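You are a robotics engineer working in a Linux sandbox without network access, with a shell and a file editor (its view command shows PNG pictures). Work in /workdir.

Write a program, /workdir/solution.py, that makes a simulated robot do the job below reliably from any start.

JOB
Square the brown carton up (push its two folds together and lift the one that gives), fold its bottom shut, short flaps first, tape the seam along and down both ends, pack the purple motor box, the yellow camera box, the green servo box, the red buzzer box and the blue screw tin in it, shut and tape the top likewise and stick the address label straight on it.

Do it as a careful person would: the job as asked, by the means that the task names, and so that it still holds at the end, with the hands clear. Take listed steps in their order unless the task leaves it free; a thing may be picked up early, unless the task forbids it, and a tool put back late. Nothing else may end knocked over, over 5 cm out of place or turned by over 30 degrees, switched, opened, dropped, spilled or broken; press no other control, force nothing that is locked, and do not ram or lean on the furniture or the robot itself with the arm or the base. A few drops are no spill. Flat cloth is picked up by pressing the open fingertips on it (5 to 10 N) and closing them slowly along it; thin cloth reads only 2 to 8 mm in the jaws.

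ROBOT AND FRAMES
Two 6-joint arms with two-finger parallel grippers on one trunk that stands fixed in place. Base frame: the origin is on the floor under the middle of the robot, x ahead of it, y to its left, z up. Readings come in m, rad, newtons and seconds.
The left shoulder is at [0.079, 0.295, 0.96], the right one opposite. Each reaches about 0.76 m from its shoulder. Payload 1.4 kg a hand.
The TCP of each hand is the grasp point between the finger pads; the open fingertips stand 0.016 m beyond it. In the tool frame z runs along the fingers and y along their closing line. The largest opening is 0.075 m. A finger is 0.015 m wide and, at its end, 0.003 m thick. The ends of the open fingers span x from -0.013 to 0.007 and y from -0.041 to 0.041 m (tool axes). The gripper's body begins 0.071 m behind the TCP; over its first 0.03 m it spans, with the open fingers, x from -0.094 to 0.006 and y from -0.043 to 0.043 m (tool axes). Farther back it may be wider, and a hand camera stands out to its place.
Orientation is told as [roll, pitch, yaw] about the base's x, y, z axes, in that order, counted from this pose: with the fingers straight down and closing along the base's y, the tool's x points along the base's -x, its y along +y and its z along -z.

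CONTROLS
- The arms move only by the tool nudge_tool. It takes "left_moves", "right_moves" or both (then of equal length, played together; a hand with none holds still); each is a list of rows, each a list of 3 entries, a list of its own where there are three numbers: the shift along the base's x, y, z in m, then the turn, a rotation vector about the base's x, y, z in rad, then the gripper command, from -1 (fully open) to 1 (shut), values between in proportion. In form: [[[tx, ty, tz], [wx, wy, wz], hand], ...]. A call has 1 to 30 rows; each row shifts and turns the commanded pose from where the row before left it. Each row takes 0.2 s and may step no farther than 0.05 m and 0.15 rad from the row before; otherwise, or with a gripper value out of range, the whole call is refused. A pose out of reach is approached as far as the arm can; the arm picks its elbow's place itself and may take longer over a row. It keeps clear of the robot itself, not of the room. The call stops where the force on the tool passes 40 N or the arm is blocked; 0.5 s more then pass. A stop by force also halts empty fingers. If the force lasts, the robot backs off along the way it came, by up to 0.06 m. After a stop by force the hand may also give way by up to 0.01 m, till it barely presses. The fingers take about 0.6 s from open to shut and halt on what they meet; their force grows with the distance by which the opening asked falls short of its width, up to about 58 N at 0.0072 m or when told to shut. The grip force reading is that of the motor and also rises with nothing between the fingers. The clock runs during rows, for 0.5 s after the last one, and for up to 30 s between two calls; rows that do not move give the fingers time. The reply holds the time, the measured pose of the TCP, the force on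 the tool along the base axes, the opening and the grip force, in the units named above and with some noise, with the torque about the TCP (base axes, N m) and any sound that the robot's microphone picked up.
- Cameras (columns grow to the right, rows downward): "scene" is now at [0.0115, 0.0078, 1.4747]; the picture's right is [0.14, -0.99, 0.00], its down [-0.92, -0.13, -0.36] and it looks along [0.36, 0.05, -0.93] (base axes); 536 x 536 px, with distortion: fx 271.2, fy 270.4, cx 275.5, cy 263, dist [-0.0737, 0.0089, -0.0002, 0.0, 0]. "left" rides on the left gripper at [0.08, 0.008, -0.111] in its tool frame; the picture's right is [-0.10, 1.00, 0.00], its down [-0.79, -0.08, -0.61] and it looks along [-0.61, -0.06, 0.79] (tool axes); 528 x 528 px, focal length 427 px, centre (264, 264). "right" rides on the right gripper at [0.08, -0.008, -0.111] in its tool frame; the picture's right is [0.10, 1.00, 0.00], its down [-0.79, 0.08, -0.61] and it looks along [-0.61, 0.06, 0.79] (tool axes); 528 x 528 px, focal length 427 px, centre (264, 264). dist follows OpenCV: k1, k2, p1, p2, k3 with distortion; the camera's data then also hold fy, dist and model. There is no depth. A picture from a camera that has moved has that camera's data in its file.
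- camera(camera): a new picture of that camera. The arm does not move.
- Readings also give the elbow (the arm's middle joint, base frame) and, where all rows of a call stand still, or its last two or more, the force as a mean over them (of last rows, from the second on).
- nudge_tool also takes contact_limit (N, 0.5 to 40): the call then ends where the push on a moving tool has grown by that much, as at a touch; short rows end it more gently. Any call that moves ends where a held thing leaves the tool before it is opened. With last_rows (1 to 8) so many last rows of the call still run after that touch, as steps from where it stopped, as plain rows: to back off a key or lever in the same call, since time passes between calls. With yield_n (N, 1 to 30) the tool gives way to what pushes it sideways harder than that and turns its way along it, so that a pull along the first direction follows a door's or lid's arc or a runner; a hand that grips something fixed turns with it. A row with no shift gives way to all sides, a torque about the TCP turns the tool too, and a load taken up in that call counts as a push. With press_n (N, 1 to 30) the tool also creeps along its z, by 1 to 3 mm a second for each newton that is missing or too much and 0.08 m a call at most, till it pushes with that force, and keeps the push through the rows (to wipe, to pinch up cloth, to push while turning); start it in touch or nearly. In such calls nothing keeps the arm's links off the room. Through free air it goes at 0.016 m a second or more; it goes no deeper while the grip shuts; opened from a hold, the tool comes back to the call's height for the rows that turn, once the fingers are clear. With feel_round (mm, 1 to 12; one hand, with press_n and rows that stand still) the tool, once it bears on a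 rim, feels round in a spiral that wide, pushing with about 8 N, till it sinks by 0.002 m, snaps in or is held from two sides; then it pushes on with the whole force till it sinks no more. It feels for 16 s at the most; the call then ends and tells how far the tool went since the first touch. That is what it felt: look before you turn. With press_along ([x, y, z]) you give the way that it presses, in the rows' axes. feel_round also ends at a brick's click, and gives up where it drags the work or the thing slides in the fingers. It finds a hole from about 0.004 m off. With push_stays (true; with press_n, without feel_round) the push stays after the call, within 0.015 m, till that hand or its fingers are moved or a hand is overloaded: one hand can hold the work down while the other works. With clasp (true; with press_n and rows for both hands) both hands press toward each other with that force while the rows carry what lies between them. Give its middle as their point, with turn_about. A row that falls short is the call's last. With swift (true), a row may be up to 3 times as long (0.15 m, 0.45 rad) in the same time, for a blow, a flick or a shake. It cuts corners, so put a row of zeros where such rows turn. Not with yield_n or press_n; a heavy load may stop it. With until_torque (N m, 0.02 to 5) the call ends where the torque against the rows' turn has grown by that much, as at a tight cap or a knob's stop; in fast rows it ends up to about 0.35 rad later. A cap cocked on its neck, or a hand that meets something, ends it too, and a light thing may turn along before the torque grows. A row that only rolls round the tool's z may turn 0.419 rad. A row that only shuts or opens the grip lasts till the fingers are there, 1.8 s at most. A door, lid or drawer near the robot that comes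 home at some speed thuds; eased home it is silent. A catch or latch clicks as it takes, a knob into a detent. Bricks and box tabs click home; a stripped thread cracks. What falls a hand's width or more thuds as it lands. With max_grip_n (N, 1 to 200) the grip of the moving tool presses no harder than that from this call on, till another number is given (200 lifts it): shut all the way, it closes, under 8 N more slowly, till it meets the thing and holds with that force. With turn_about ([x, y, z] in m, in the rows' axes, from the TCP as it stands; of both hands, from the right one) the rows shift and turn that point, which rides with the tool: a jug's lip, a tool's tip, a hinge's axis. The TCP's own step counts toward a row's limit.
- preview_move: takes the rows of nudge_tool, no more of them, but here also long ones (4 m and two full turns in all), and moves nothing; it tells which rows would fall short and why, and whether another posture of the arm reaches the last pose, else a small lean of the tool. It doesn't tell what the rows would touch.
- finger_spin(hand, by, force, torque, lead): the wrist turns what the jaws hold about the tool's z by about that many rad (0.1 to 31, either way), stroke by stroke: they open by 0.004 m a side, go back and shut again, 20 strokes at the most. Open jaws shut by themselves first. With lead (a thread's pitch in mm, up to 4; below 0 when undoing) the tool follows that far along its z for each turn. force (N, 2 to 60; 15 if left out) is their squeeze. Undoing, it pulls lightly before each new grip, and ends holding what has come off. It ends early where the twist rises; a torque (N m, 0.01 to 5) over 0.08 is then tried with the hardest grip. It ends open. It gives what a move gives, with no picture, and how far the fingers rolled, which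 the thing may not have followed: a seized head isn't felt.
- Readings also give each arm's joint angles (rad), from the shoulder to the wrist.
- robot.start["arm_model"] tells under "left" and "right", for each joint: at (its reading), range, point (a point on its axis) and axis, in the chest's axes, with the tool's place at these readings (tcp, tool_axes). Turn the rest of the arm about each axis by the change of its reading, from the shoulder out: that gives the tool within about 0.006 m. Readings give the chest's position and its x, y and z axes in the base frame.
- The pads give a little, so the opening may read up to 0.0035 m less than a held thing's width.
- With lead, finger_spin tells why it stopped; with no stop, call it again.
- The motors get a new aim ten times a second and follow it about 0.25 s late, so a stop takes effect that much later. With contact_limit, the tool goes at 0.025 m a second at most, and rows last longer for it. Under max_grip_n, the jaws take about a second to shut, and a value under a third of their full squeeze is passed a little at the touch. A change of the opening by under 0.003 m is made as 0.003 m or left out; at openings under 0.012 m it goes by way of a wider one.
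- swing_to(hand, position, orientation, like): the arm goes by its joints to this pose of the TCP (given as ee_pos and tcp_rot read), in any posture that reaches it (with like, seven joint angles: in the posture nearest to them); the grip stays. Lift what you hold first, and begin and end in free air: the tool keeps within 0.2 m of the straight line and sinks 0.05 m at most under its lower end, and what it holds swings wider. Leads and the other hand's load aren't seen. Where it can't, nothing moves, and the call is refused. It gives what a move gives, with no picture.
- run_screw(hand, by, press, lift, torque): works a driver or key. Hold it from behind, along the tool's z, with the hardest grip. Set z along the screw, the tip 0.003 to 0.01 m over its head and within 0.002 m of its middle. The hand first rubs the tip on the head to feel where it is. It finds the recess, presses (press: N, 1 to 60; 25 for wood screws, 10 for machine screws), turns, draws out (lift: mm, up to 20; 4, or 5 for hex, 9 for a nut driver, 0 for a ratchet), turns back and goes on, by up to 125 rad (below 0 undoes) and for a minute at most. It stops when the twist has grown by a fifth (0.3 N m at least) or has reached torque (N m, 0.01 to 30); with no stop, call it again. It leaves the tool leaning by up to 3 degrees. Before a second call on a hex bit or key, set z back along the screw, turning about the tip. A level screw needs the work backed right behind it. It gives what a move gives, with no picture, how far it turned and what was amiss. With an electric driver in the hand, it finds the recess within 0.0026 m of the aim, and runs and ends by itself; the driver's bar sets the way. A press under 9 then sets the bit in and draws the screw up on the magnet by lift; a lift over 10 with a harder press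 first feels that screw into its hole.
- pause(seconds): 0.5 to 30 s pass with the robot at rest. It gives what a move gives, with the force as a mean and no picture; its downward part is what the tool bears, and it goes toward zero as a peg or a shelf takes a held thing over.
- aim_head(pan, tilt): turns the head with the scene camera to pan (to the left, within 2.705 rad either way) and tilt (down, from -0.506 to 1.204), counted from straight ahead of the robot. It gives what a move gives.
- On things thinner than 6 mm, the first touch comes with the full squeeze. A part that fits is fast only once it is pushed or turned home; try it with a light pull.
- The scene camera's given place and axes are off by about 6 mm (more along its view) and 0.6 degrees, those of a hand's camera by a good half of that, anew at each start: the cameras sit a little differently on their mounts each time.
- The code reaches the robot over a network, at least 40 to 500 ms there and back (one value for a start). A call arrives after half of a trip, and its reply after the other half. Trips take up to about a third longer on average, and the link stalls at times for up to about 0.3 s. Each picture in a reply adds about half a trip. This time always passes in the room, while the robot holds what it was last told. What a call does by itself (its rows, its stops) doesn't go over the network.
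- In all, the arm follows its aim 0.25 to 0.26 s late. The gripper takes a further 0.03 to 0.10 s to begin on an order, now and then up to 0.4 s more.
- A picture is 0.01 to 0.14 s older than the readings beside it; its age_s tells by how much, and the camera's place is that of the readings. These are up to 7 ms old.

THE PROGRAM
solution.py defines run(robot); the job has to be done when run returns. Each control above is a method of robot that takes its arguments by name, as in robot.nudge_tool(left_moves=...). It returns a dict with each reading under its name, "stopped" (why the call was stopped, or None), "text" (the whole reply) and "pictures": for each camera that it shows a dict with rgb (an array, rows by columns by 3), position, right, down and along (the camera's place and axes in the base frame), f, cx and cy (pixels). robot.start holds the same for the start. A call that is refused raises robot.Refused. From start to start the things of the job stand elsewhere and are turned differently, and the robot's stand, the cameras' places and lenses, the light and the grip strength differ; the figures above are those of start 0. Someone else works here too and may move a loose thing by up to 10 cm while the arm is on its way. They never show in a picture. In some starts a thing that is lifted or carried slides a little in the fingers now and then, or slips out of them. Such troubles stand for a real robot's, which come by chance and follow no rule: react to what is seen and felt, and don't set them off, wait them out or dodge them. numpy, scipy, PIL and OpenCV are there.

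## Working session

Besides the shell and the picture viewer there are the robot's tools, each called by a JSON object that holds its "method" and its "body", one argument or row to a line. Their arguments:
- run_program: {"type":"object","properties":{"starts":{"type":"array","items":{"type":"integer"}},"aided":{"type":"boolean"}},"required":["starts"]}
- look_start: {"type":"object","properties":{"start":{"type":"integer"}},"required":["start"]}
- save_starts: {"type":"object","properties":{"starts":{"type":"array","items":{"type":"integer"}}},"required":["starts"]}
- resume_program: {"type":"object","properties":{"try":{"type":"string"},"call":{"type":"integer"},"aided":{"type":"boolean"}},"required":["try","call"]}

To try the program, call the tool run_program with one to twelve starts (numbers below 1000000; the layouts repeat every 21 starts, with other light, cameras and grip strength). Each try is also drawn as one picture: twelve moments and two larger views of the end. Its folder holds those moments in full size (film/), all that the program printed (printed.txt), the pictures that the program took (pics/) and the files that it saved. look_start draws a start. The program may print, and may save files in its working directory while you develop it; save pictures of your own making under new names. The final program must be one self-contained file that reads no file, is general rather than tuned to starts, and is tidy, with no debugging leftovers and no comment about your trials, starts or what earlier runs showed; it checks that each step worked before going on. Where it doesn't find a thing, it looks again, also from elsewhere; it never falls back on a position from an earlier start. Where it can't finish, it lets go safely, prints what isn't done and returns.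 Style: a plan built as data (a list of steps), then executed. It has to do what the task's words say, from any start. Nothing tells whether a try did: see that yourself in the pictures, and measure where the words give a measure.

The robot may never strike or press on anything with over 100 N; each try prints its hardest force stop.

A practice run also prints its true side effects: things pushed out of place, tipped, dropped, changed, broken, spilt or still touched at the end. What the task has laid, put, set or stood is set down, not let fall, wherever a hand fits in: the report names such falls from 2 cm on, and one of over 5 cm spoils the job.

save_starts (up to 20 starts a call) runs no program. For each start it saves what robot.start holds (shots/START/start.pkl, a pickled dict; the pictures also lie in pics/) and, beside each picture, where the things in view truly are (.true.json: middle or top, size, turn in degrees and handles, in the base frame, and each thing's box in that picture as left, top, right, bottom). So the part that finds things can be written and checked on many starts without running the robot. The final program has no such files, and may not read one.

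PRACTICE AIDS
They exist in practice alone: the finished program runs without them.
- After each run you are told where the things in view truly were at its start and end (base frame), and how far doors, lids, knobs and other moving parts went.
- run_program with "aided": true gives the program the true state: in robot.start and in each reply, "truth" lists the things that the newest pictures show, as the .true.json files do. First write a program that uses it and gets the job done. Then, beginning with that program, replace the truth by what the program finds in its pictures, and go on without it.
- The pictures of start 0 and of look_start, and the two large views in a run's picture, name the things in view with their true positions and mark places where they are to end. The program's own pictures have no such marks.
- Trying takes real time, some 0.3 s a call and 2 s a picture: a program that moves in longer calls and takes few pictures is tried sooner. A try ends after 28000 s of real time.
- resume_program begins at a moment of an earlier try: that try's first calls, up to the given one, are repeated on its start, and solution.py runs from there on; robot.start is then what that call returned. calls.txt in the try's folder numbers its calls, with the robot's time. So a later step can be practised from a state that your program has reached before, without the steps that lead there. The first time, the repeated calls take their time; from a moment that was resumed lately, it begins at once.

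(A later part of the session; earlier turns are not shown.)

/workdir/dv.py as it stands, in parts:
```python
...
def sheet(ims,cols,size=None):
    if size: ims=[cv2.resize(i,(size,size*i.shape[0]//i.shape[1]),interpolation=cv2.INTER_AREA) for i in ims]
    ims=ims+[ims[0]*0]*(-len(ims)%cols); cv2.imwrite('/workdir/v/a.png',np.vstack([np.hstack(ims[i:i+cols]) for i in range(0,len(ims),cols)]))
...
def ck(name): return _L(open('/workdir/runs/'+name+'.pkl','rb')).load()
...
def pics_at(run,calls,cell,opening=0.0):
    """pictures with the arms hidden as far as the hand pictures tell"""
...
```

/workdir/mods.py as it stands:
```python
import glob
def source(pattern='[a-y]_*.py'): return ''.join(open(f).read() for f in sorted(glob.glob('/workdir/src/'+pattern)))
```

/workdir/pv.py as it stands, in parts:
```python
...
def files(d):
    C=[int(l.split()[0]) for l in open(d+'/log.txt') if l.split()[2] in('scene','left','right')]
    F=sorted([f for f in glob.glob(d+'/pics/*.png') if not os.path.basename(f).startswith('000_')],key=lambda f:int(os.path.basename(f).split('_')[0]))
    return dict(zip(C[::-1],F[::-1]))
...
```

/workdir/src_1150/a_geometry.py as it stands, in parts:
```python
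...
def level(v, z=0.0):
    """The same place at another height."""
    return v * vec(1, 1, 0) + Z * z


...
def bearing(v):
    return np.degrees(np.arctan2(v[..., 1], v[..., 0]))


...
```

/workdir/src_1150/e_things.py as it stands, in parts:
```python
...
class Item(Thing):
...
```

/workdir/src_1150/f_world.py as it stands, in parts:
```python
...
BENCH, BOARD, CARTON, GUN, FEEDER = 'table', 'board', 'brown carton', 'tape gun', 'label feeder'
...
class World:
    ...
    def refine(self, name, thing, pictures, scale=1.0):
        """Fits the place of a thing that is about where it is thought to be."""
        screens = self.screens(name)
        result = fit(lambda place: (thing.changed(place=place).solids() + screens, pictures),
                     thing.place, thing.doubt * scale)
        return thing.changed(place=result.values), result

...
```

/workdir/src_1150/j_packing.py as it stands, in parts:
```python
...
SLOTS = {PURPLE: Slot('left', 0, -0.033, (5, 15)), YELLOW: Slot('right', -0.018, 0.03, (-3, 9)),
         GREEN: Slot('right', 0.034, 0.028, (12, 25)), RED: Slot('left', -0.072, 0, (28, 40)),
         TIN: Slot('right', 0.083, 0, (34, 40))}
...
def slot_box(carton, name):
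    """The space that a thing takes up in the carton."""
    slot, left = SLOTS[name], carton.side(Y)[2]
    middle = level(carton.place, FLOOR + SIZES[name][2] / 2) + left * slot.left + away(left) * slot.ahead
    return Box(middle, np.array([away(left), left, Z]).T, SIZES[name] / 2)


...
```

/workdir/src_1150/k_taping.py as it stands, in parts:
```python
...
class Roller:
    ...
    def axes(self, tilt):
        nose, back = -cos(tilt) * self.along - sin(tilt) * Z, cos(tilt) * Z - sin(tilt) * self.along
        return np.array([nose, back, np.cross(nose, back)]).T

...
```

```bash
cd /workdir && cat > t78.py <<'E'
"""item places in the carton from the last hand picture of packing"""
from dv import *
import glob,sys
ims=[]
for d in sorted(glob.glob('runs/'+sys.argv[1]+'*')):
    run=d[5:]; c,n,_=ck(run+'/s16'); F=pv.files('/workdir/'+d); L={int(l.split()[0]):l for l in open(d+'/log.txt') if l[0]!=' '}
    calls=[k for k in F if n-8<=k<=n]; 
    P=pics_at(run,calls,c); out=[]
    c.world.things={CARTON:c.carton}
    for name in SLOTS:
        b=slot_box(c.carton,name); it=Item(name); it.height+=0.0055; it.place=level(b.centre,bearing(b.axes[:,0]))
        t,r=c.world.refine(name,it,P); e=(level(t.place)-level(b.centre))@b.axes
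        out.append(f"{name[:3]} s{e[1]*1000:+.0f} a{e[0]*1000:+.0f} y{0 if it.round else t.place[2]-it.place[2]:+.0f} m{r.match:.1f}")
    print(run,' | '.join(out)); ims.append(cv2.imread(F[[k for k in calls if 'right' in F[k]][0]]))
sheet(ims,4,300)
E
python t78.py 105
```

```text
105_start42 pur s-2 a-1 y-0 m0.4 | yel s-0 a+1 y-0 m0.5 | gre s-6 a-0 y-0 m0.3 | red s-6 a-0 y-0 m0.5 | blu s+4 a+0 y+0 m0.6
105_start44 pur s+2 a-6 y+18 m0.4 | yel s+4 a+4 y-0 m0.5 | gre s-5 a+2 y-1 m0.4 | red s-5 a+3 y-0 m0.4 | blu s+2 a+3 y+0 m0.7
105_start45 pur s-3 a-0 y+0 m0.5 | yel s+2 a+3 y-0 m0.6 | gre s-6 a-1 y-2 m0.3 | red s-8 a+0 y-2 m0.3 | blu s+2 a+1 y+0 m0.7
105_start47 pur s+2 a-1 y-0 m0.5 | yel s+5 a+2 y-1 m0.6 | gre s-4 a+2 y-3 m0.3 | red s-1 a-5 y-2 m0.2 | blu s+3 a+2 y+0 m0.6
105_start48 pur s+0 a+0 y+0 m0.0 | yel s-3 a+2 y-1 m0.7 | gre s-6 a+2 y+1 m0.5 | red s-5 a+1 y-2 m0.7 | blu s+5 a+2 y+0 m0.7
105_start50 pur s-5 a-0 y+1 m0.4 | yel s+3 a+2 y-0 m0.6 | gre s+4 a+3 y-1 m0.5 | red s-4 a-1 y+0 m0.3 | blu s+4 a+1 y+0 m0.7
105_start67 pur s+3 a-8 y+7 m0.5 | yel s+4 a+2 y-1 m0.6 | gre s-2 a+2 y-1 m0.3 | red s+3 a-3 y-2 m0.2 | blu s+4 a+1 y+0 m0.6
105_start70 pur s-3 a+2 y+1 m0.3 | yel s-2 a+5 y+0 m0.6 | gre s-6 a+0 y-2 m0.3 | red s-5 a+2 y+0 m0.5 | blu s+4 a+2 y+0 m0.6
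```

View /workdir/v/a.png

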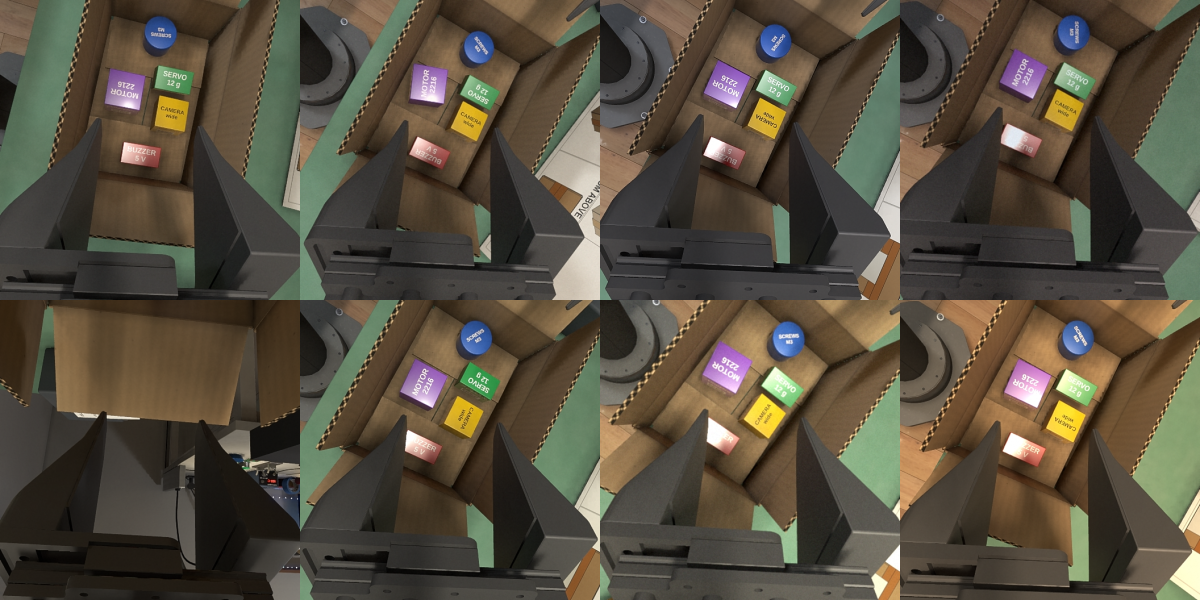

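```bash
cd /workdir; ls; wc -l src/*.py; cat src/j_packing.py
```

```text
__pycache__
ba.py
build.py
cal0.py
collect.py
d1.txt
d2.txt
dry.py
dv.py
e1.py
e2.py
e3.py
e4.py
e4.txt
e5.py
e5.txt
e6.py
e6.txt
e7.txt
e8.txt
e9.txt
ed.py
endv.py
f1.txt
f2.txt
g1.txt
g2.txt
g3.txt
g4.txt
g5.txt
kin0.py
last.sh
lay.py
lib.py
mods.py
mont.py
ov.py
pics
plan.py
pnp.py
prim.py
pv.py
rep.sh
runs
see.py
shots
solution.py
src
src_0300
src_0420
src_0500
src_0525
src_0630
src_0725
src_0920
src_1020
src_1145
src_1150
start0
t.py
t1.py
t10.py
t11.py
t12.py
t13.py
t14.py
t15.py
t16.py
t17.py
t18.py
t19.py
t2.py
t20.py
t21.py
t22.py
t23.py
t24.py
t25.py
t26.py
t27.py
t28.py
t29.py
t3.py
t30.py
t31.py
t32.py
t33.py
t34.py
t35.py
t36.py
t37.py
t4.py
t40.py
t41.py
t42.py
t43.py
t44.py
t45.py
t46.py
t47.py
t48.py
t49.py
t5.py
t50.py
t51.py
t52.py
t53.py
t54.py
t55.py
t56.py
t57.py
t58.py
t59.py
t6.py
t60.py
t61.py
t62.py
t63.py
t64.py
t65.py
t66.py
t67.py
t68.py
t69.py
t7.py
t70.py
t71.py
t72.py
t73.py
t74.py
t75.py
t76.py
t77.py
t78.py
t8.py
t9.py
tail.py
v
x.py
x0.py
   170 src/a_geometry.py
   222 src/b_arms.py
   173 src/c_rig.py
   255 src/d_pictures.py
   245 src/e_things.py
   144 src/f_world.py
   312 src/g_cell.py
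   333 src/h_opening.py
   251 src/i_folding.py
   232 src/j_packing.py
   370 src/k_taping.py
   158 src/l_label.py
    87 src/y_plan.py
  2952 total

# ---------------------------------------------------------------------------------------------------------------------
# Picking the things up, setting them aside and packing them
# ---------------------------------------------------------------------------------------------------------------------

# The hand that packs a thing, its place in the carton (to the left, ahead) and how far the hand may lean there. The
# places leave room for the fingers, and for the short flaps to be folded far in.
Slot = namedtuple('Slot', 'hand left ahead leans')
SLOTS = {PURPLE: Slot('left', 0, -0.033, (5, 15)), YELLOW: Slot('right', -0.018, 0.03, (-3, 9)),
         GREEN: Slot('right', 0.034, 0.028, (12, 25)), RED: Slot('left', -0.072, 0, (28, 40)),
         TIN: Slot('right', 0.083, 0, (34, 40))}
FLOOR = TABLE + 0.0065
Grasp = namedtuple('Grasp', 'choice pitch width')
Held = namedtuple('Held', 'name item width pose way')   # its pose in the tool frame, and the way it was taken by


def grasps(item, awkward=False):
    """Ways to take a thing from above: groups of (facing, pitch, offset from its middle, width between the jaws).
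    For packing, an oblong thing is taken by its ends, so that it comes to lie across the carton."""
    pitches = range(-15 * awkward, 56, 5)
    if item.round:
        return [(*options(range(0, 360, 15), pitches, [0]), item.size[0])]
    groups = ((90, 270), *item.size[:2]), ((0, 180), *item.size[1::-1])
    ends = vec(0, 1, -1) if awkward else vec(0)
    return [(*options(item.place[2] + vec(*turns), pitches, ends * (depth / 2 - 0.011)), width)
            for turns, width, depth in groups[:1 + int(awkward or item.size[0] == item.size[1])]]


def grasp_poses(item, facing, pitch, offset, heights):
    point = level(item.place, TABLE + max(item.size[2] - 0.012, 0.02)) + times(offset, heading(facing))
    return point + times(heights, Z), tool(leaning(heading(facing), pitch), -heading(facing))


def plan_grasp(cell, name):
    """The best grasp from which a thing can be lowered into its slot."""
    item, slot, found = cell.world[name], SLOTS[name], []
    for (facing, pitch, offset, width), slack in itertools.product(grasps(item), (0.02, 0.013)):
        mismatch = np.abs(pitch - np.clip(pitch, *slot.leans))
        cost = 0.006 * mismatch + 0.001 * np.abs(pitch - np.mean(slot.leans)) + 9 * (mismatch > 25) - 15 * slack
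        poses = grasp_poses(item, facing, pitch, offset, vec(0.06, 0.03, 0))
        choice = cell.choose(slot.hand, poses, width + slack, cost, (name, BENCH), room=0.008)
        if choice.way and mismatch[choice.index] <= 25:
            found.append(Grasp(choice, pitch[choice.index, 0], width + slack))
    return max(found, key=lambda grasp: grasp.choice.score, default=None)


def pick(cell, name, hand, way, width):
    """Takes a thing by way of three waypoints and lifts it."""
    rig = cell.rig
    cell.travel(hand, way[0], width)
    way = cell.confirm(name, way, hand, 'scene')
    Servo(rig).follow(hand, [way[1], way[2], way[2]])
    item = cell.world[name]
    if np.abs(rig.jaws(hand, 0, max_grip_n=20) - item.size).min() > 0.006:
        rig.jaws(hand, width)
        rig.move({hand: way[0]}, 0.02)
        raise Trouble(f'the fingers missed the {name}')
    (p, R), (centre, axes) = rig.pose(hand), cell.world.things.pop(name).pose()
    spot = (centre - p) @ R * vec(1, 0, 1)
    cell.load[hand] = np.array([np.r_[spot, norm(item.size) / 2 - 0.008]])
    cell.held[hand] = Held(name, item, rig.opening(hand), (spot, R.T @ axes), way)
    with carrying(cell, hand):
        rig.go({hand: way[0]}, step=0.02)


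@contextlib.contextmanager
def carrying(cell, hand):
    """Watches over the thing in a hand. If it gets lost on the way, it has to be looked for afresh."""
    held = cell.held[hand]
    try:
        yield
    finally:
        if cell.rig.opening(hand) < held.width - 0.008:
            cell.load[hand], cell.world.things[held.name] = NO_LOAD, cell.held.pop(hand).item
            cell.lost.add(held.name)
            raise Trouble(f'the {held.name} slipped out of the fingers')


def set_down(cell, hand, way, into=None):
    """Lowers the thing in a hand along some waypoints, opens the jaws a little and comes back the same way."""
    servo = Servo(cell.rig)
    with carrying(cell, hand):
        cell.travel(hand, way[0])
        way = cell.confirm(into, way, 'scene') if into else way
        for pose in way:
            servo.go({hand: pose}, step=0.015)
            require(cell.rig.opening(hand) > cell.held[hand].width - 0.008, 'the hand is empty')
    cell.rig.jaws(hand, cell.held.pop(hand).width + 0.012)
    cell.load[hand] = NO_LOAD
    cell.rig.go({hand: [shifted(pose, servo.lead[hand]) for pose in way[-2::-1]]}, step=0.02)


def free_places(cell, name, keep_out):
    """Places on the table for a thing, the best first: near, clear of all else, and outside the work's area."""
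    item, world = cell.world[name], cell.world
    points = grid(np.arange(0.28, 0.71, 0.015), np.arange(-0.5, 0.5, 0.015), [TABLE + item.height]).T
    points = points[(world[BENCH].room(points) > 0.035) & (norm(points - item.pose()[0]) < 0.3)]
    gap = box_gaps(points[:, None], 0.03, world.boxes(name, BENCH)).min(1)
    if keep_out:
        gap = np.minimum(gap, (norm(points[:, None] - keep_out[0]) - keep_out[1]).min(1) - 0.022)
    middle = level(work_spot(cell, TAPING_SPOT), points[0, 2])
    cost = (0.3 * norm(points - item.pose()[0]) + 2 * np.maximum(0.04 - gap, 0) + 2 * np.maximum(points[:, 0] - 0.62, 0)
            + 2 * np.maximum(0.21 - norm(points - middle), 0)
            + np.maximum(0.04 - box_gaps(points[:, None], 0.03, (cell.gun_rest or world[GUN]).boxes()).min(1), 0))
    return points[gap > 0.012][np.argsort(cost[gap > 0.012])]


def set_aside(cell, name, keep_out=None):
    """Moves a thing to a free place, turned so that it can be packed from there. Returns whether there was a way."""
    item, world, home = cell.world[name], cell.world, cell.rig.arms[SLOTS[name].hand].home
    blocked = None
    for point in free_places(cell, name, keep_out)[:120:3]:
        moved = item.changed(place=level(point, bearing(point - home) + 90))
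        cell.world = world.having({name: moved})
        later = plan_grasp(cell, name)
        cell.world = world
        if not later or later.choice.blockers:
            continue
        found, period = [], 180 if item.size[0] > item.size[1] else 90
        for (facing, pitch, offset, width), hand, slack in itertools.product(grasps(item, True), SIDE, (0.02, 0.013)):
            turn = wrap(moved.place[2] - item.place[2], period) * (not item.round)
            poses = zip(grasp_poses(item, facing, pitch, offset, vec(0.06, 0.03, 0)),
                        grasp_poses(moved, facing + turn, pitch, offset, vec(0.06, 0.02, 0.001)))
            poses = [np.concatenate([np.broadcast_to(part, (len(pitch), 3) + part.shape[2:]) for part in pair], 1)
                     for pair in poses]
            cost = 0.002 * np.abs(pitch) + 12 * np.abs(offset) - 15 * slack
            choice = cell.choose(hand, poses, width + slack, cost, (name, BENCH), room=0.008)
            found.append((choice, width + slack))
        choice, width = max(found, key=lambda pair: pair[0].score)
        if choice.way and not choice.blockers:
            break
        blocked = blocked or choice.blockers and choice
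    else:
        if blocked:
            raise InTheWay(blocked.blockers, blocked.swept)
        return False
    pick(cell, name, choice.hand, choice.way[:3], width)
    set_down(cell, choice.hand, choice.way[3:])
    cell.world.things[name] = moved
    return True


def slot_box(carton, name):
    """The space that a thing takes up in the carton."""
    slot, left = SLOTS[name], carton.side(Y)[2]
    middle = level(carton.place, FLOOR + SIZES[name][2] / 2) + left * slot.left + away(left) * slot.ahead
    return Box(middle, np.array([away(left), left, Z]).T, SIZES[name] / 2)


def plan_descent(cell, name, grasp):
    """Waypoints that lower the thing in the hand into its slot, past the things that are packed already."""
    slot, carton = SLOTS[name], cell.carton
    (_, item, width, held, _), (middle, axes, _) = cell.held[slot.hand], slot_box(carton, name)
    ahead, inwards = axes[:, 0], -axes[:, 1] * SIDE[slot.hand]
    least, most = slot.leans
    leans = np.r_[np.linspace(least, most, 4), least - 5, most + 5, most + 10]
    lean, extra, fade = options(leans, range(0, 41, 8), (0.5, 0.15))    # high up, the hand leans extra for its reach
    u = vec(1, 0.75, 0.5, 0.25, 0.1, 0)
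    R = about(np.cross(-Z, ahead), 7 * slot.ahead / 0.027) @ tool(leaning(inwards, lean), -inwards)
    corners = held[0] + grid(*((-h, h) for h in item.size / 2 * (0.85, 0.85, 1) ** np.int_(item.round))).T @ held[1].T
    drop = apply(R[:, :, None], corners)[..., 2].min(-1)
    p = level(middle - apply(R, held[0])) + times(FLOOR + 0.001 - drop, Z)
    p = p + times(u, 0.165 * Z - 0.6 * slot.ahead * ahead)
    outwards = heading(bearing(middle - cell.rig.arms[slot.hand].home))
    R = about(np.cross(outwards, Z), extra * np.maximum(u - fade, 0) / (1 - fade)) @ R
    packed = [slot_box(carton, other) for other in SLOTS if other != name and other not in cell.world.things]
    walls = [box._replace(half=box.half - 0.004) for box in carton.boxes() + packed]
    cost = (0.006 * np.abs(lean - grasp.pitch) + 0.08 * np.abs(lean - np.clip(lean, least, most))
            + 0.004 * extra * (1 - fade))
    return best_of(cell.choose(slot.hand, (p, R), width + 0.004, cost, (CARTON, BENCH), walls, room=0.008)).way


def in_carton(cell, name, pictures):
    """Whether pictures show a thing's colour inside the carton."""
    item, (p, R) = Item(name), cell.carton.pose()
    points = level(p, FLOOR + 0.8 * item.size[2]) + grid(np.arange(-0.104, 0.105, 0.004),
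                                                         np.arange(-0.068, 0.069, 0.004), [0]).T @ R.T
    for picture in pictures:
        likeness = sample(picture.likeness(item.colour) * picture.clear, picture.project(points)[:, None])[:, 0]
        shown = points[likeness > 0.5]
        for plate in cell.carton.solids():
            shown = shown[entry(plate.corners, picture.p, shown - picture.p) > 1]
        if len(shown) * 0.004 ** 2 > 0.15 * item.area:
            return True
    return False


def make_graspable(cell, name):
    """Sets a thing down where the packing hand can take it. If there is no room for that, the tape gun goes back to
    its place, or the carton is drawn aside."""
    world, spot = cell.world, work_spot(cell, PACKING_SPOT)
    if not set_aside(cell, name):
        cell.world = world.having({GUN: cell.gun_home})
        behind_gun, cell.world = plan_grasp(cell, name), world
        if behind_gun:
            put_gun_back(cell)
        else:
            keep_out = cell.carton.changed(place=spot).surroundings(0.03)
            drag(cell, spot + 0.06 * unit(level(spot - world[name].place)))
            cell.look(CARTON, name)
            require(set_aside(cell, name, keep_out), f'the {name} cannot be taken')
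    cell.look(name)


def is_packed(cell, name, closely):
    """Looks for a thing in the carton: with the head, and closely with a hand as well."""
    cell.park()
    if in_carton(cell, name, cell.pictures('scene')):
        return True
    views = (cell.view(hand, cell.carton.pose()[0], 0.1 * X - 0.25 * SIDE[hand] * Y - Z, 0.3) for hand in SIDE)
    return closely and any(in_carton(cell, name, [view]) for view in views)


def pack(cell, name):
    hand = SLOTS[name].hand
    cell.look(CARTON)
    if not is_packed(cell, name, name in cell.lost):
        cell.look(name)
        if not plan_grasp(cell, name):
            make_graspable(cell, name)
        slide_to(cell, PACKING_SPOT, 1.5)
        require(grasp := plan_grasp(cell, name), f'the {name} cannot be taken')
        item = cell.world[name]
        pick(cell, name, hand, best_of(grasp.choice).way, grasp.width)
        set_down(cell, hand, plan_descent(cell, name, grasp), CARTON)
        if not in_carton(cell, name, cell.pictures(hand, 'scene')) and not is_packed(cell, name, True):
            cell.world.things[name] = item
            cell.lost.add(name)
            raise Trouble(f'the {name} is not in the carton')
    cell.world.things.pop(name, None)
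    cell.lost.discard(name)
```

```bash
cd /workdir; cat src/i_folding.py src/y_plan.py
```

```text
# ---------------------------------------------------------------------------------------------------------------------
# Moving the standing carton, folding its flaps and turning it over
# ---------------------------------------------------------------------------------------------------------------------

# Where the carton is best reached for a job, as (x, y, yaw), half the length and width that it needs there, and the
# part of that which has to be on the table.
Spot = namedtuple('Spot', 'place half foot', defaults=[HALF[:2]])
OPENING_SPOT = Spot(vec(0.47, 0.05, 90), vec(0.21, 0.125), vec(0.11, 0.14))
SHORT_FLAP_SPOT = Spot(vec(0.45, 0.03, 90), vec(0.135, 0.1))
TAPING_SPOT = Spot(vec(0.45, 0.0, 158), vec(0.15, 0.11))
PACKING_SPOT = Spot(vec(0.44, 0.015, 90), vec(0.17, 0.1))
UPRIGHT, AJAR = 25, 60                                  # the angles up to which a flap counts as that


def work_spot(cell, spot):
    """The nearest place to a spot where the carton stands well on the table and clear of other things."""
    shifts = grid(np.arange(-0.05, 0.1, 0.01), np.arange(-0.08, 0.09, 0.01), [0]).T
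    middles, R = level(spot.place, TABLE + 0.04) + shifts, yawed(spot.place[2])
    area = middles[:, None] + grid(*(np.linspace(-h, h, 9) for h in spot.half), [0]).T @ R.T
    corners = middles[:, None] + grid(*((-h, h) for h in spot.foot), [0]).T @ R.T
    cost = norm(shifts) + 5 * np.maximum(-0.004 - cell.world[BENCH].room(corners).min(1), 0)
    for name, thing in cell.world.things.items():
        if name not in (BENCH, CARTON):
            overlap = np.maximum(0.01 - box_gaps(area - 0.02 * Z * (name in SIZES), 0, thing.boxes()).min(1), 0)
            cost += overlap * (1.5 if name in SIZES else 10)
    return level(middles[cost.argmin()], spot.place[2])


def drag(cell, goal):
    """Pinches a flap, if it can an upright one, and slides the carton to a place, or half way there."""
    carton, rig = cell.carton, cell.rig
    change, u = np.r_[goal[:2] - carton.place[:2], wrap(goal[2] - carton.place[2], 180)], np.linspace(0, 1, 7)
    fixed = cell.world.boxes(CARTON, BENCH, *cell.items())
    courses = [carton.place + change * np.stack([u ** k, u ** k, u ** (1 / k)], -1) for k in (1, 0.4, 2.5)]
    sweeps = [joined(*(carton.changed(place=place).balls(0.008) for place in course)) for course in courses]
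    best = int(np.argmax([min(box_gaps(*sweep, fixed).min(), 0.01) for sweep in sweeps]))
    cell.need_room(sweeps[best], joined(*(carton.changed(place=place).surroundings(0.024) for place in courses[best])))
    pitch, turn, aside = options(range(-50, 51, 10), (1, -1), (0, -0.03, 0.03))
    upright = np.abs(carton.flaps[1]).min() <= UPRIGHT
    sides, width = np.flatnonzero(np.abs(carton.flaps[1]) <= (UPRIGHT if upright else AJAR)), 0.05 if upright else 0.03
    require(len(sides), 'the carton has no flap to be drawn by')
    candidates = []
    for stops, side in itertools.product(([0, 0, 1, 2, 3, 4, 5, 6, 6], [0, 0, 1, 2, 3, 3]), sides):
        flap, places = carton.boxes()[3 * side + 2], courses[best][stops]
        up = Z if upright else flap.axes[:, 0]
        along, turns = flap.axes[:, 1], yawed(places[:, 2] - carton.place[2])
        point = flap.centre + flap.axes[:, 0] * (PINCH - FLAP / 2) + times(aside, along) - level(carton.place)
        p = level(places) + apply(turns, point)
        p[:, [0, -1]] += 0.055 * turns[[0, -1]] @ up
        R = turns @ tool(times(sin(pitch), along) - times(cos(pitch), up), times(turn, along))
        cost = 0.003 * np.abs(pitch) + 3 * np.abs(aside) + 0.5 * (pitch * turn > 25) + 0.5 * (len(stops) < 9)
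        for hand in SIDE:
            choice = cell.choose(hand, (p, R), width, cost, (CARTON,))
            candidates.append(choice._replace(index=places[-1]))
    choice = best_of(*candidates)
    hand, servo = choice.hand, Servo(rig)
    cell.travel(hand, choice.way[0], width)
    way = cell.confirm(CARTON, choice.way[:2], 'scene') + choice.way[2:]
    servo.follow(hand, way[:2])
    if caught := rig.jaws(hand, 0, max_grip_n=200) > 0.001:
        rig.go({hand: [shifted(pose, servo.lead[hand]) for pose in way[2:-1]]}, step=0.012, turn=0.08)
        servo.go({hand: way[-2]})
        cell.expect(CARTON, place=choice.index)
    rig.jaws(hand, 0.8 * width)
    rig.nudge(hand, way[-1][0] - way[-2][0])
    require(caught, 'the fingers missed the flap')


def slide_to(cell, spot, slack=1):
    for slack in slack + np.arange(5) / 4:
        cell.look(CARTON)
        cell.see_carton(skew=2, flaps=4)
        error = (goal := work_spot(cell, spot)) - cell.carton.place
        if norm(error[:2]) < 0.014 * slack and abs(wrap(error[2], 180)) < 4 * slack:
            return
        drag(cell, goal)
    raise Trouble('the carton does not get to its place')


def away(normal):
    """The level direction along a wall that leads away from the robot."""
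    along = np.cross(normal, Z)
    return along * np.sign(along[0])


def crease_short_flap(cell, hand):
    """One hand backs the opposite wall. The other folds the flap in with one finger and then squeezes it against its
    wall, so that it stays shut."""
    carton, rig, helper = cell.carton, cell.rig, OTHER[hand]
    side, hinge, out = carton.side(Y * SIDE[hand])
    ahead, push = away(out), 0.012
    lean, pitch, turn = options((38, 29), (5, 20, 35, 45), (1, -1))
    wall = carton.side(-out)[1] - 0.012 * ahead - 0.025 * Z
    poses = at(wall - times(vec(0.04, CARD / 2 - push), out), tool(leaning(out, lean) + times(tan(pitch), ahead),
                                                                  times(turn, ahead)), 0.018 * Z)
    brace = best_of(cell.choose(helper, poses, 0, 0.002 * (pitch - lean), (CARTON,)))

    a, r = np.arange(0, 111, 10), 0.058
    inside = np.r_[-0.035, -0.02, r * sin(a) - 0.005 * cos(a), 0.045, 0.03, 0.013, 0.003, 0.05, 0.05]
    height = np.r_[r, r, r * cos(a) + 0.002 * sin(a), [-0.02] * 5, 0.035]
    widths = np.r_[[OPEN] * (len(a) + 2), 0.055, 0.035, 0.02, 0, OPEN, OPEN]
    high, low = options(range(0, 51, 5), range(0, 36, 5))
    R = tool(leaning(ahead, low + (high - low) * (height + 0.02) / (r + 0.02)), -ahead)
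    poses = at(hinge - 0.012 * ahead + times(push - inside + widths / 2, out) + times(height, Z), R, TIP)
    cost = 0.002 * high + 0.005 * low + 0.002 * np.abs(high - low)
    fold = best_of(cell.choose(hand, poses, OPEN, cost, (CARTON,), other=brace.swept))

    way = [shifted(fold.way[0], 0.01 * out)] + [pose + (width,) for pose, width in zip(fold.way[1:], widths[1:])]
    (beside, against), way = cell.approach_carton({helper: brace.way, hand: way}, (0, OPEN)).values()
    rig.go({helper: against}, step=0.015)
    servo = Servo(rig, 0.02)
    try:
        for pose in way[1:-2]:
            servo.go({hand: pose}, hold=3 * (pose[2] == 0), max_grip_n=200)
    finally:
        rig.move({hand: shifted(way[-2], servo.lead[hand])}, 0.008, hold=1)
        rig.move({hand: way[-1]})
        rig.move({helper: beside})
    cell.carton.flaps[1, side] = 100


def fold_bottom_short_flaps(cell):
    for attempt in range(6):
        unfolded = [hand for hand, angle in zip(SIDE, cell.see_flap_pair()) if angle < 78]
        if not unfolded:
            return
        if abs(wrap(cell.carton.place[2] - SHORT_FLAP_SPOT.place[2], 180)) > 14:
            slide_to(cell, SHORT_FLAP_SPOT)
        crease_short_flap(cell, unfolded[0])
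    raise Trouble('a short flap does not stay shut')


def plan_flap_pair(cell, angles, gaps, reach, face, axes, spot):
    """Waypoints for both hands' tips on the flaps to the left and right: at some angles, gaps and reaches from the
    hinge, on the outer (1) or inner (-1) face. axes(out, ahead, pitch) gives the tool's axes."""
    choices, pitch = {}, options(range(0, 46, 5))[0]
    for hand in SIDE:
        _, hinge, out = cell.carton.side(Y * SIDE[hand])
        up, off = times(cos(angles), Z) - times(sin(angles), out), times(sin(angles), Z) + times(cos(angles), out)
        points = hinge + times(reach, up) + times(face * (CARD / 2 + gaps), off)
        R = axes(out, away(out), pitch)
        choices[hand] = best_of(cell.choose(hand, at(points, R, spot), 0, 0.005 * pitch, (CARTON,))).way
    return choices


def sweep_flap_pair(cell, ways, last, dwell=0):
    """Takes both hands through their waypoints: feeling its way up to the last one given, and briskly from there."""
    rig, ways, servo = cell.rig, cell.approach_carton(ways, (0, 0)), Servo(cell.rig)
    for i in range(last + 1):
        try:
            servo.go({hand: ways[hand][i] for hand in SIDE})
            require(i < 2 or servo.worst() < 0.022, 'a flap jams')
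        except Trouble:
            rig.move({hand: ways[hand][i::-1] for hand in SIDE}, 0.015)
            raise
    if dwell:
        rig.call('pause', seconds=dwell)
    rig.go({hand: ways[hand][last + 1:] for hand in SIDE}, step=0.015)


def fold_long_flaps(cell):
    """Folds both long flaps down at once; they spring back half way."""
    for attempt in range(4):
        now = cell.see_flap_pair()
        if now.min() > 42:
            return
        require(attempt < 3, 'the long flaps do not fold')
        first = min(now.min(), 0)
        angles = np.r_[first, first, np.linspace(first, 90, 10), 94, 70, 50, 0]
        gaps = np.r_[0.038, 0.018, np.linspace(0.0025, 0.0005, 11), 0.011, 0.016, 0]
        ways = plan_flap_pair(cell, angles, gaps, np.r_[[0.058] * 15, 0.085], 1, lambda out, ahead, pitch: tool(
            leaning(-out, 33) + times(tan(pitch * np.interp(angles, (0, 94), (1, 0.7))), ahead), -ahead), TIP)
        sweep_flap_pair(cell, ways, 12)
        cell.expect_flap_pair(52)


def flare_short_flaps(cell):
    """Bends the top's short flaps outwards, out of the way of the packing hands."""
    for attempt in range(4):
        now = cell.see_flap_pair()
        if now.max() < -22:
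            return
        require(attempt < 3, 'the short flaps do not stay open')
        first = max(now.max(), 0)
        angles = np.r_[first, first, np.linspace(first + 10, -70, 6), -50, -30, -20]
        ways = plan_flap_pair(cell, angles, np.r_[0.022, 0.022, np.zeros(9)], np.r_[0.095, [0.055] * 9, 0.1], -1,
                              lambda out, ahead, pitch: tool(leaning(-out, 30) + times(tan(pitch), ahead), out),
                              CORNER)
        sweep_flap_pair(cell, ways, 7)
        cell.expect_flap_pair(-33)


def fold_top_short_flaps(cell):
    """Folds both short flaps far into the carton and holds them there, so that they spring back no more than level."""
    for attempt in range(4):
        now = cell.see_flap_pair()
        if now.min() > 83 - 2 * attempt:
            return
        require(attempt < 3, 'the short flaps do not stay shut')
        first = min(now.min() - 5, 50)
        angles = np.r_[first, first, np.linspace(first, 128 + 5 * attempt, 13), 100, 80, 60, 40, 20]
        lean = np.interp(angles, (0, 100), (50, 29))
        ways = plan_flap_pair(cell, angles, np.r_[0.03, 0.015, np.zeros(17), 0.01], np.r_[0.07, [0.055] * 18, 0.07], 1,
                              lambda out, ahead, pitch: tool(leaning(-out, lean) + times(tan(pitch), ahead), out),
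                              vec(-0.013, 0, 0.016))
        sweep_flap_pair(cell, ways, 14, 22)
        cell.expect_flap_pair(82)


def swing_over(cell):
    """Both hands clamp the open flaps that the carton stands on between their fingertips, off its middle. Lifted, it
    swings over about that line, and is set down on its taped end."""
    carton, rig, left = cell.carton, cell.rig, cell.carton.side(Y)[2]
    ahead, pivot = away(left), vec(0.04, 0, -0.088)
    turns = vec(0, 5, 10, 20, 30, 40, 50, 60, 70, 80, 90, 100, 110, 120, 131, 140, 150, 155, 160, 165, 170, 175, 180)
    swing = about(-Y, turns)
    rise = np.maximum(*(apply(swing, pivot + vec(HALF[0], 0, z))[:, 2] for z in (LONG_HINGE + FLAP, 0.001 - HALF[2])))
    rise += np.interp(turns, (131, 150, 155), (0, 0.015, 0))
    forth = apply(swing, pivot + 0.012 * Z)[:, 0] + np.interp(turns, (0, 90, 140, 165), (0, 0.02, 0.03, -0.01))
    line = level(carton.place, TABLE) + times(forth, ahead) + times(rise, Z)
    line = np.vstack([line[0] + 0.02 * Z, line[0], line, line[-1], line[-1] + 0.05 * Z])
    gaps = np.r_[0.025, 0.008, np.zeros(len(turns)), 0.03, 0.035]
    cell.need_room(joined(carton.balls(0.006), carton.changed(place=carton.place + 0.025 * ahead).balls(0.006)))
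    ways, (pitch, lean) = {}, options((40, 30, 50), (35, 28))
    for hand in SIDE:
        out, cost = left * SIDE[hand], 0.005 * np.abs(pitch - 40) - 0.01 * lean
        R = tool(leaning(-out, lean) + times(tan(pitch), ahead), -ahead)
        poses = at(line + times(HALF[1] + 0.002 + gaps, out), R, CORNER)
        ways[hand] = best_of(cell.choose(hand, poses, 0, cost, (CARTON,), room=0.008)).way
    ways, servo = cell.approach_carton(ways, (0, 0)), Servo(rig, 0.02)
    servo.go({hand: ways[hand][1] for hand in SIDE})
    servo.lead = {hand: lead / 2 for hand, lead in servo.lead.items()}
    for stage in np.split(np.arange(2, len(turns) + 2), (1, 3, 5, 7, 9, 11, 13, 15, 17, 19, 21, 22)):
        servo.press({hand: [ways[hand][i] for i in stage] for hand in SIDE},
                    {hand: 7 * SIDE[hand] * left for hand in SIDE}, CORNER)
    rig.go({hand: ways[hand][-2:] for hand in SIDE}, step=0.008)
    cell.expect(CARTON, place=carton.place + ahead * (forth[-1] + pivot[0]), flaps=np.array([[90.0] * 4, [0.0] * 4]))


def turn_over(cell):
    bottom_up = np.array([[0.0] * 4, [90.0] * 4])
    for attempt in range(4):
        cell.look(CARTON)
        if cell.carton.changed(flaps=bottom_up).tape_shares(*cell.pictures('scene'))[0] < 0.4:
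            cell.expect(CARTON, flaps=bottom_up[::-1].copy())
            return cell.see_carton(3, 1, 6)
        require(attempt < 3, 'the carton does not turn over')
        cell.expect(CARTON, flaps=bottom_up)
        swing_over(cell)


# ---------------------------------------------------------------------------------------------------------------------
# The plan
# ---------------------------------------------------------------------------------------------------------------------

Step = namedtuple('Step', 'text action arguments', defaults=[()])

PLAN = [
    Step('find the things and calibrate the arms', get_ready),
    Step('square the carton up', square_up),
    Step('stand it bottom up', stand_up),
    Step('slide it in front of the robot', slide_to, [SHORT_FLAP_SPOT]),
    Step("fold the bottom's short flaps", fold_bottom_short_flaps),
    Step('lay the tape gun ready', lay_gun_crosswise),
    Step('turn the carton for taping', slide_to, [TAPING_SPOT]),
    Step("fold the bottom's long flaps", fold_long_flaps),
    Step('tape the bottom', tape_seam),
    Step('turn the carton over', turn_over),
    Step('turn it for packing', slide_to, [PACKING_SPOT]),
    Step("bend the top's short flaps out", flare_short_flaps),
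    *(Step(f'pack the {name}', pack, [name]) for name in SLOTS),
    Step("fold the top's short flaps", fold_top_short_flaps),
    Step('turn the carton for taping', slide_to, [TAPING_SPOT]),
    Step("fold the top's long flaps", fold_long_flaps),
    Step('tape the top', tape_seam),
    Step('stick the label on', stick_label),
    Step('put the tape gun back', put_gun_back),
    Step('take the hands clear', Cell.park),
]

MISHAPS = Trouble, ValueError                           # the latter: a fit or a search that has no solution


def let_go_safely(cell):
    """Takes the hands up and away from the work, and sets down what they hold."""
    rig = cell.rig
    try:
        for hand in SIDE:
            if rig.width[hand] == 0 and rig.opening(hand) > 0.001 and not len(cell.load[hand]):
                rig.jaws(hand, 0.03)
            if not cell.parked(hand):
                rig.nudge(hand, 0.04 * Z, step=0.01)
        for hand, held in list(cell.held.items()):
            set_down(cell, hand, held.way)
            cell.world.things[held.name] = held.item
        if cell.grip:
            cell.park('left')
            lay_gun(cell)
        cell.park()
    except MISHAPS as trouble:
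        print(f'Letting go: {trouble}')


def carry_out(cell, step):
    """Does a step, making room and trying again where need be. Returns what went wrong in the end, if anything."""
    failures, pending = [], {}                          # pending: things to set aside, with the space to keep out of
    for _ in range(16):
        try:
            for name in reversed(list(pending)):
                cell.look(name)
                if not set_aside(cell, name, pending[name]):
                    cell.stuck.add(name)
                del pending[name]
            step.action(cell, *step.arguments)
            cell.stuck.clear()
            return None
        except InTheWay as trouble:
            further = {name: joined(trouble.swept, *pending.values()) for name in trouble.names if name not in pending}
            if not further:
                cell.stuck.add(pending.popitem()[0])
            pending.update(further)
        except MISHAPS as trouble:
            print(f'{step.text}: {trouble}')
            failures += [trouble] * (not isinstance(trouble, Moved))
            let_go_safely(cell)
            if len(failures) == 4:
                break
    return str(failures[-1] if failures else 'there is no room')


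def run(robot):
    cell = Cell(robot)
    for index, step in enumerate(PLAN):
        if reason := carry_out(cell, step):
            print(f'Stopped, because {reason}. Not done: ' + '; '.join(step.text for step in PLAN[index:]))
            return
    print('The carton is packed, taped and labelled.')
```

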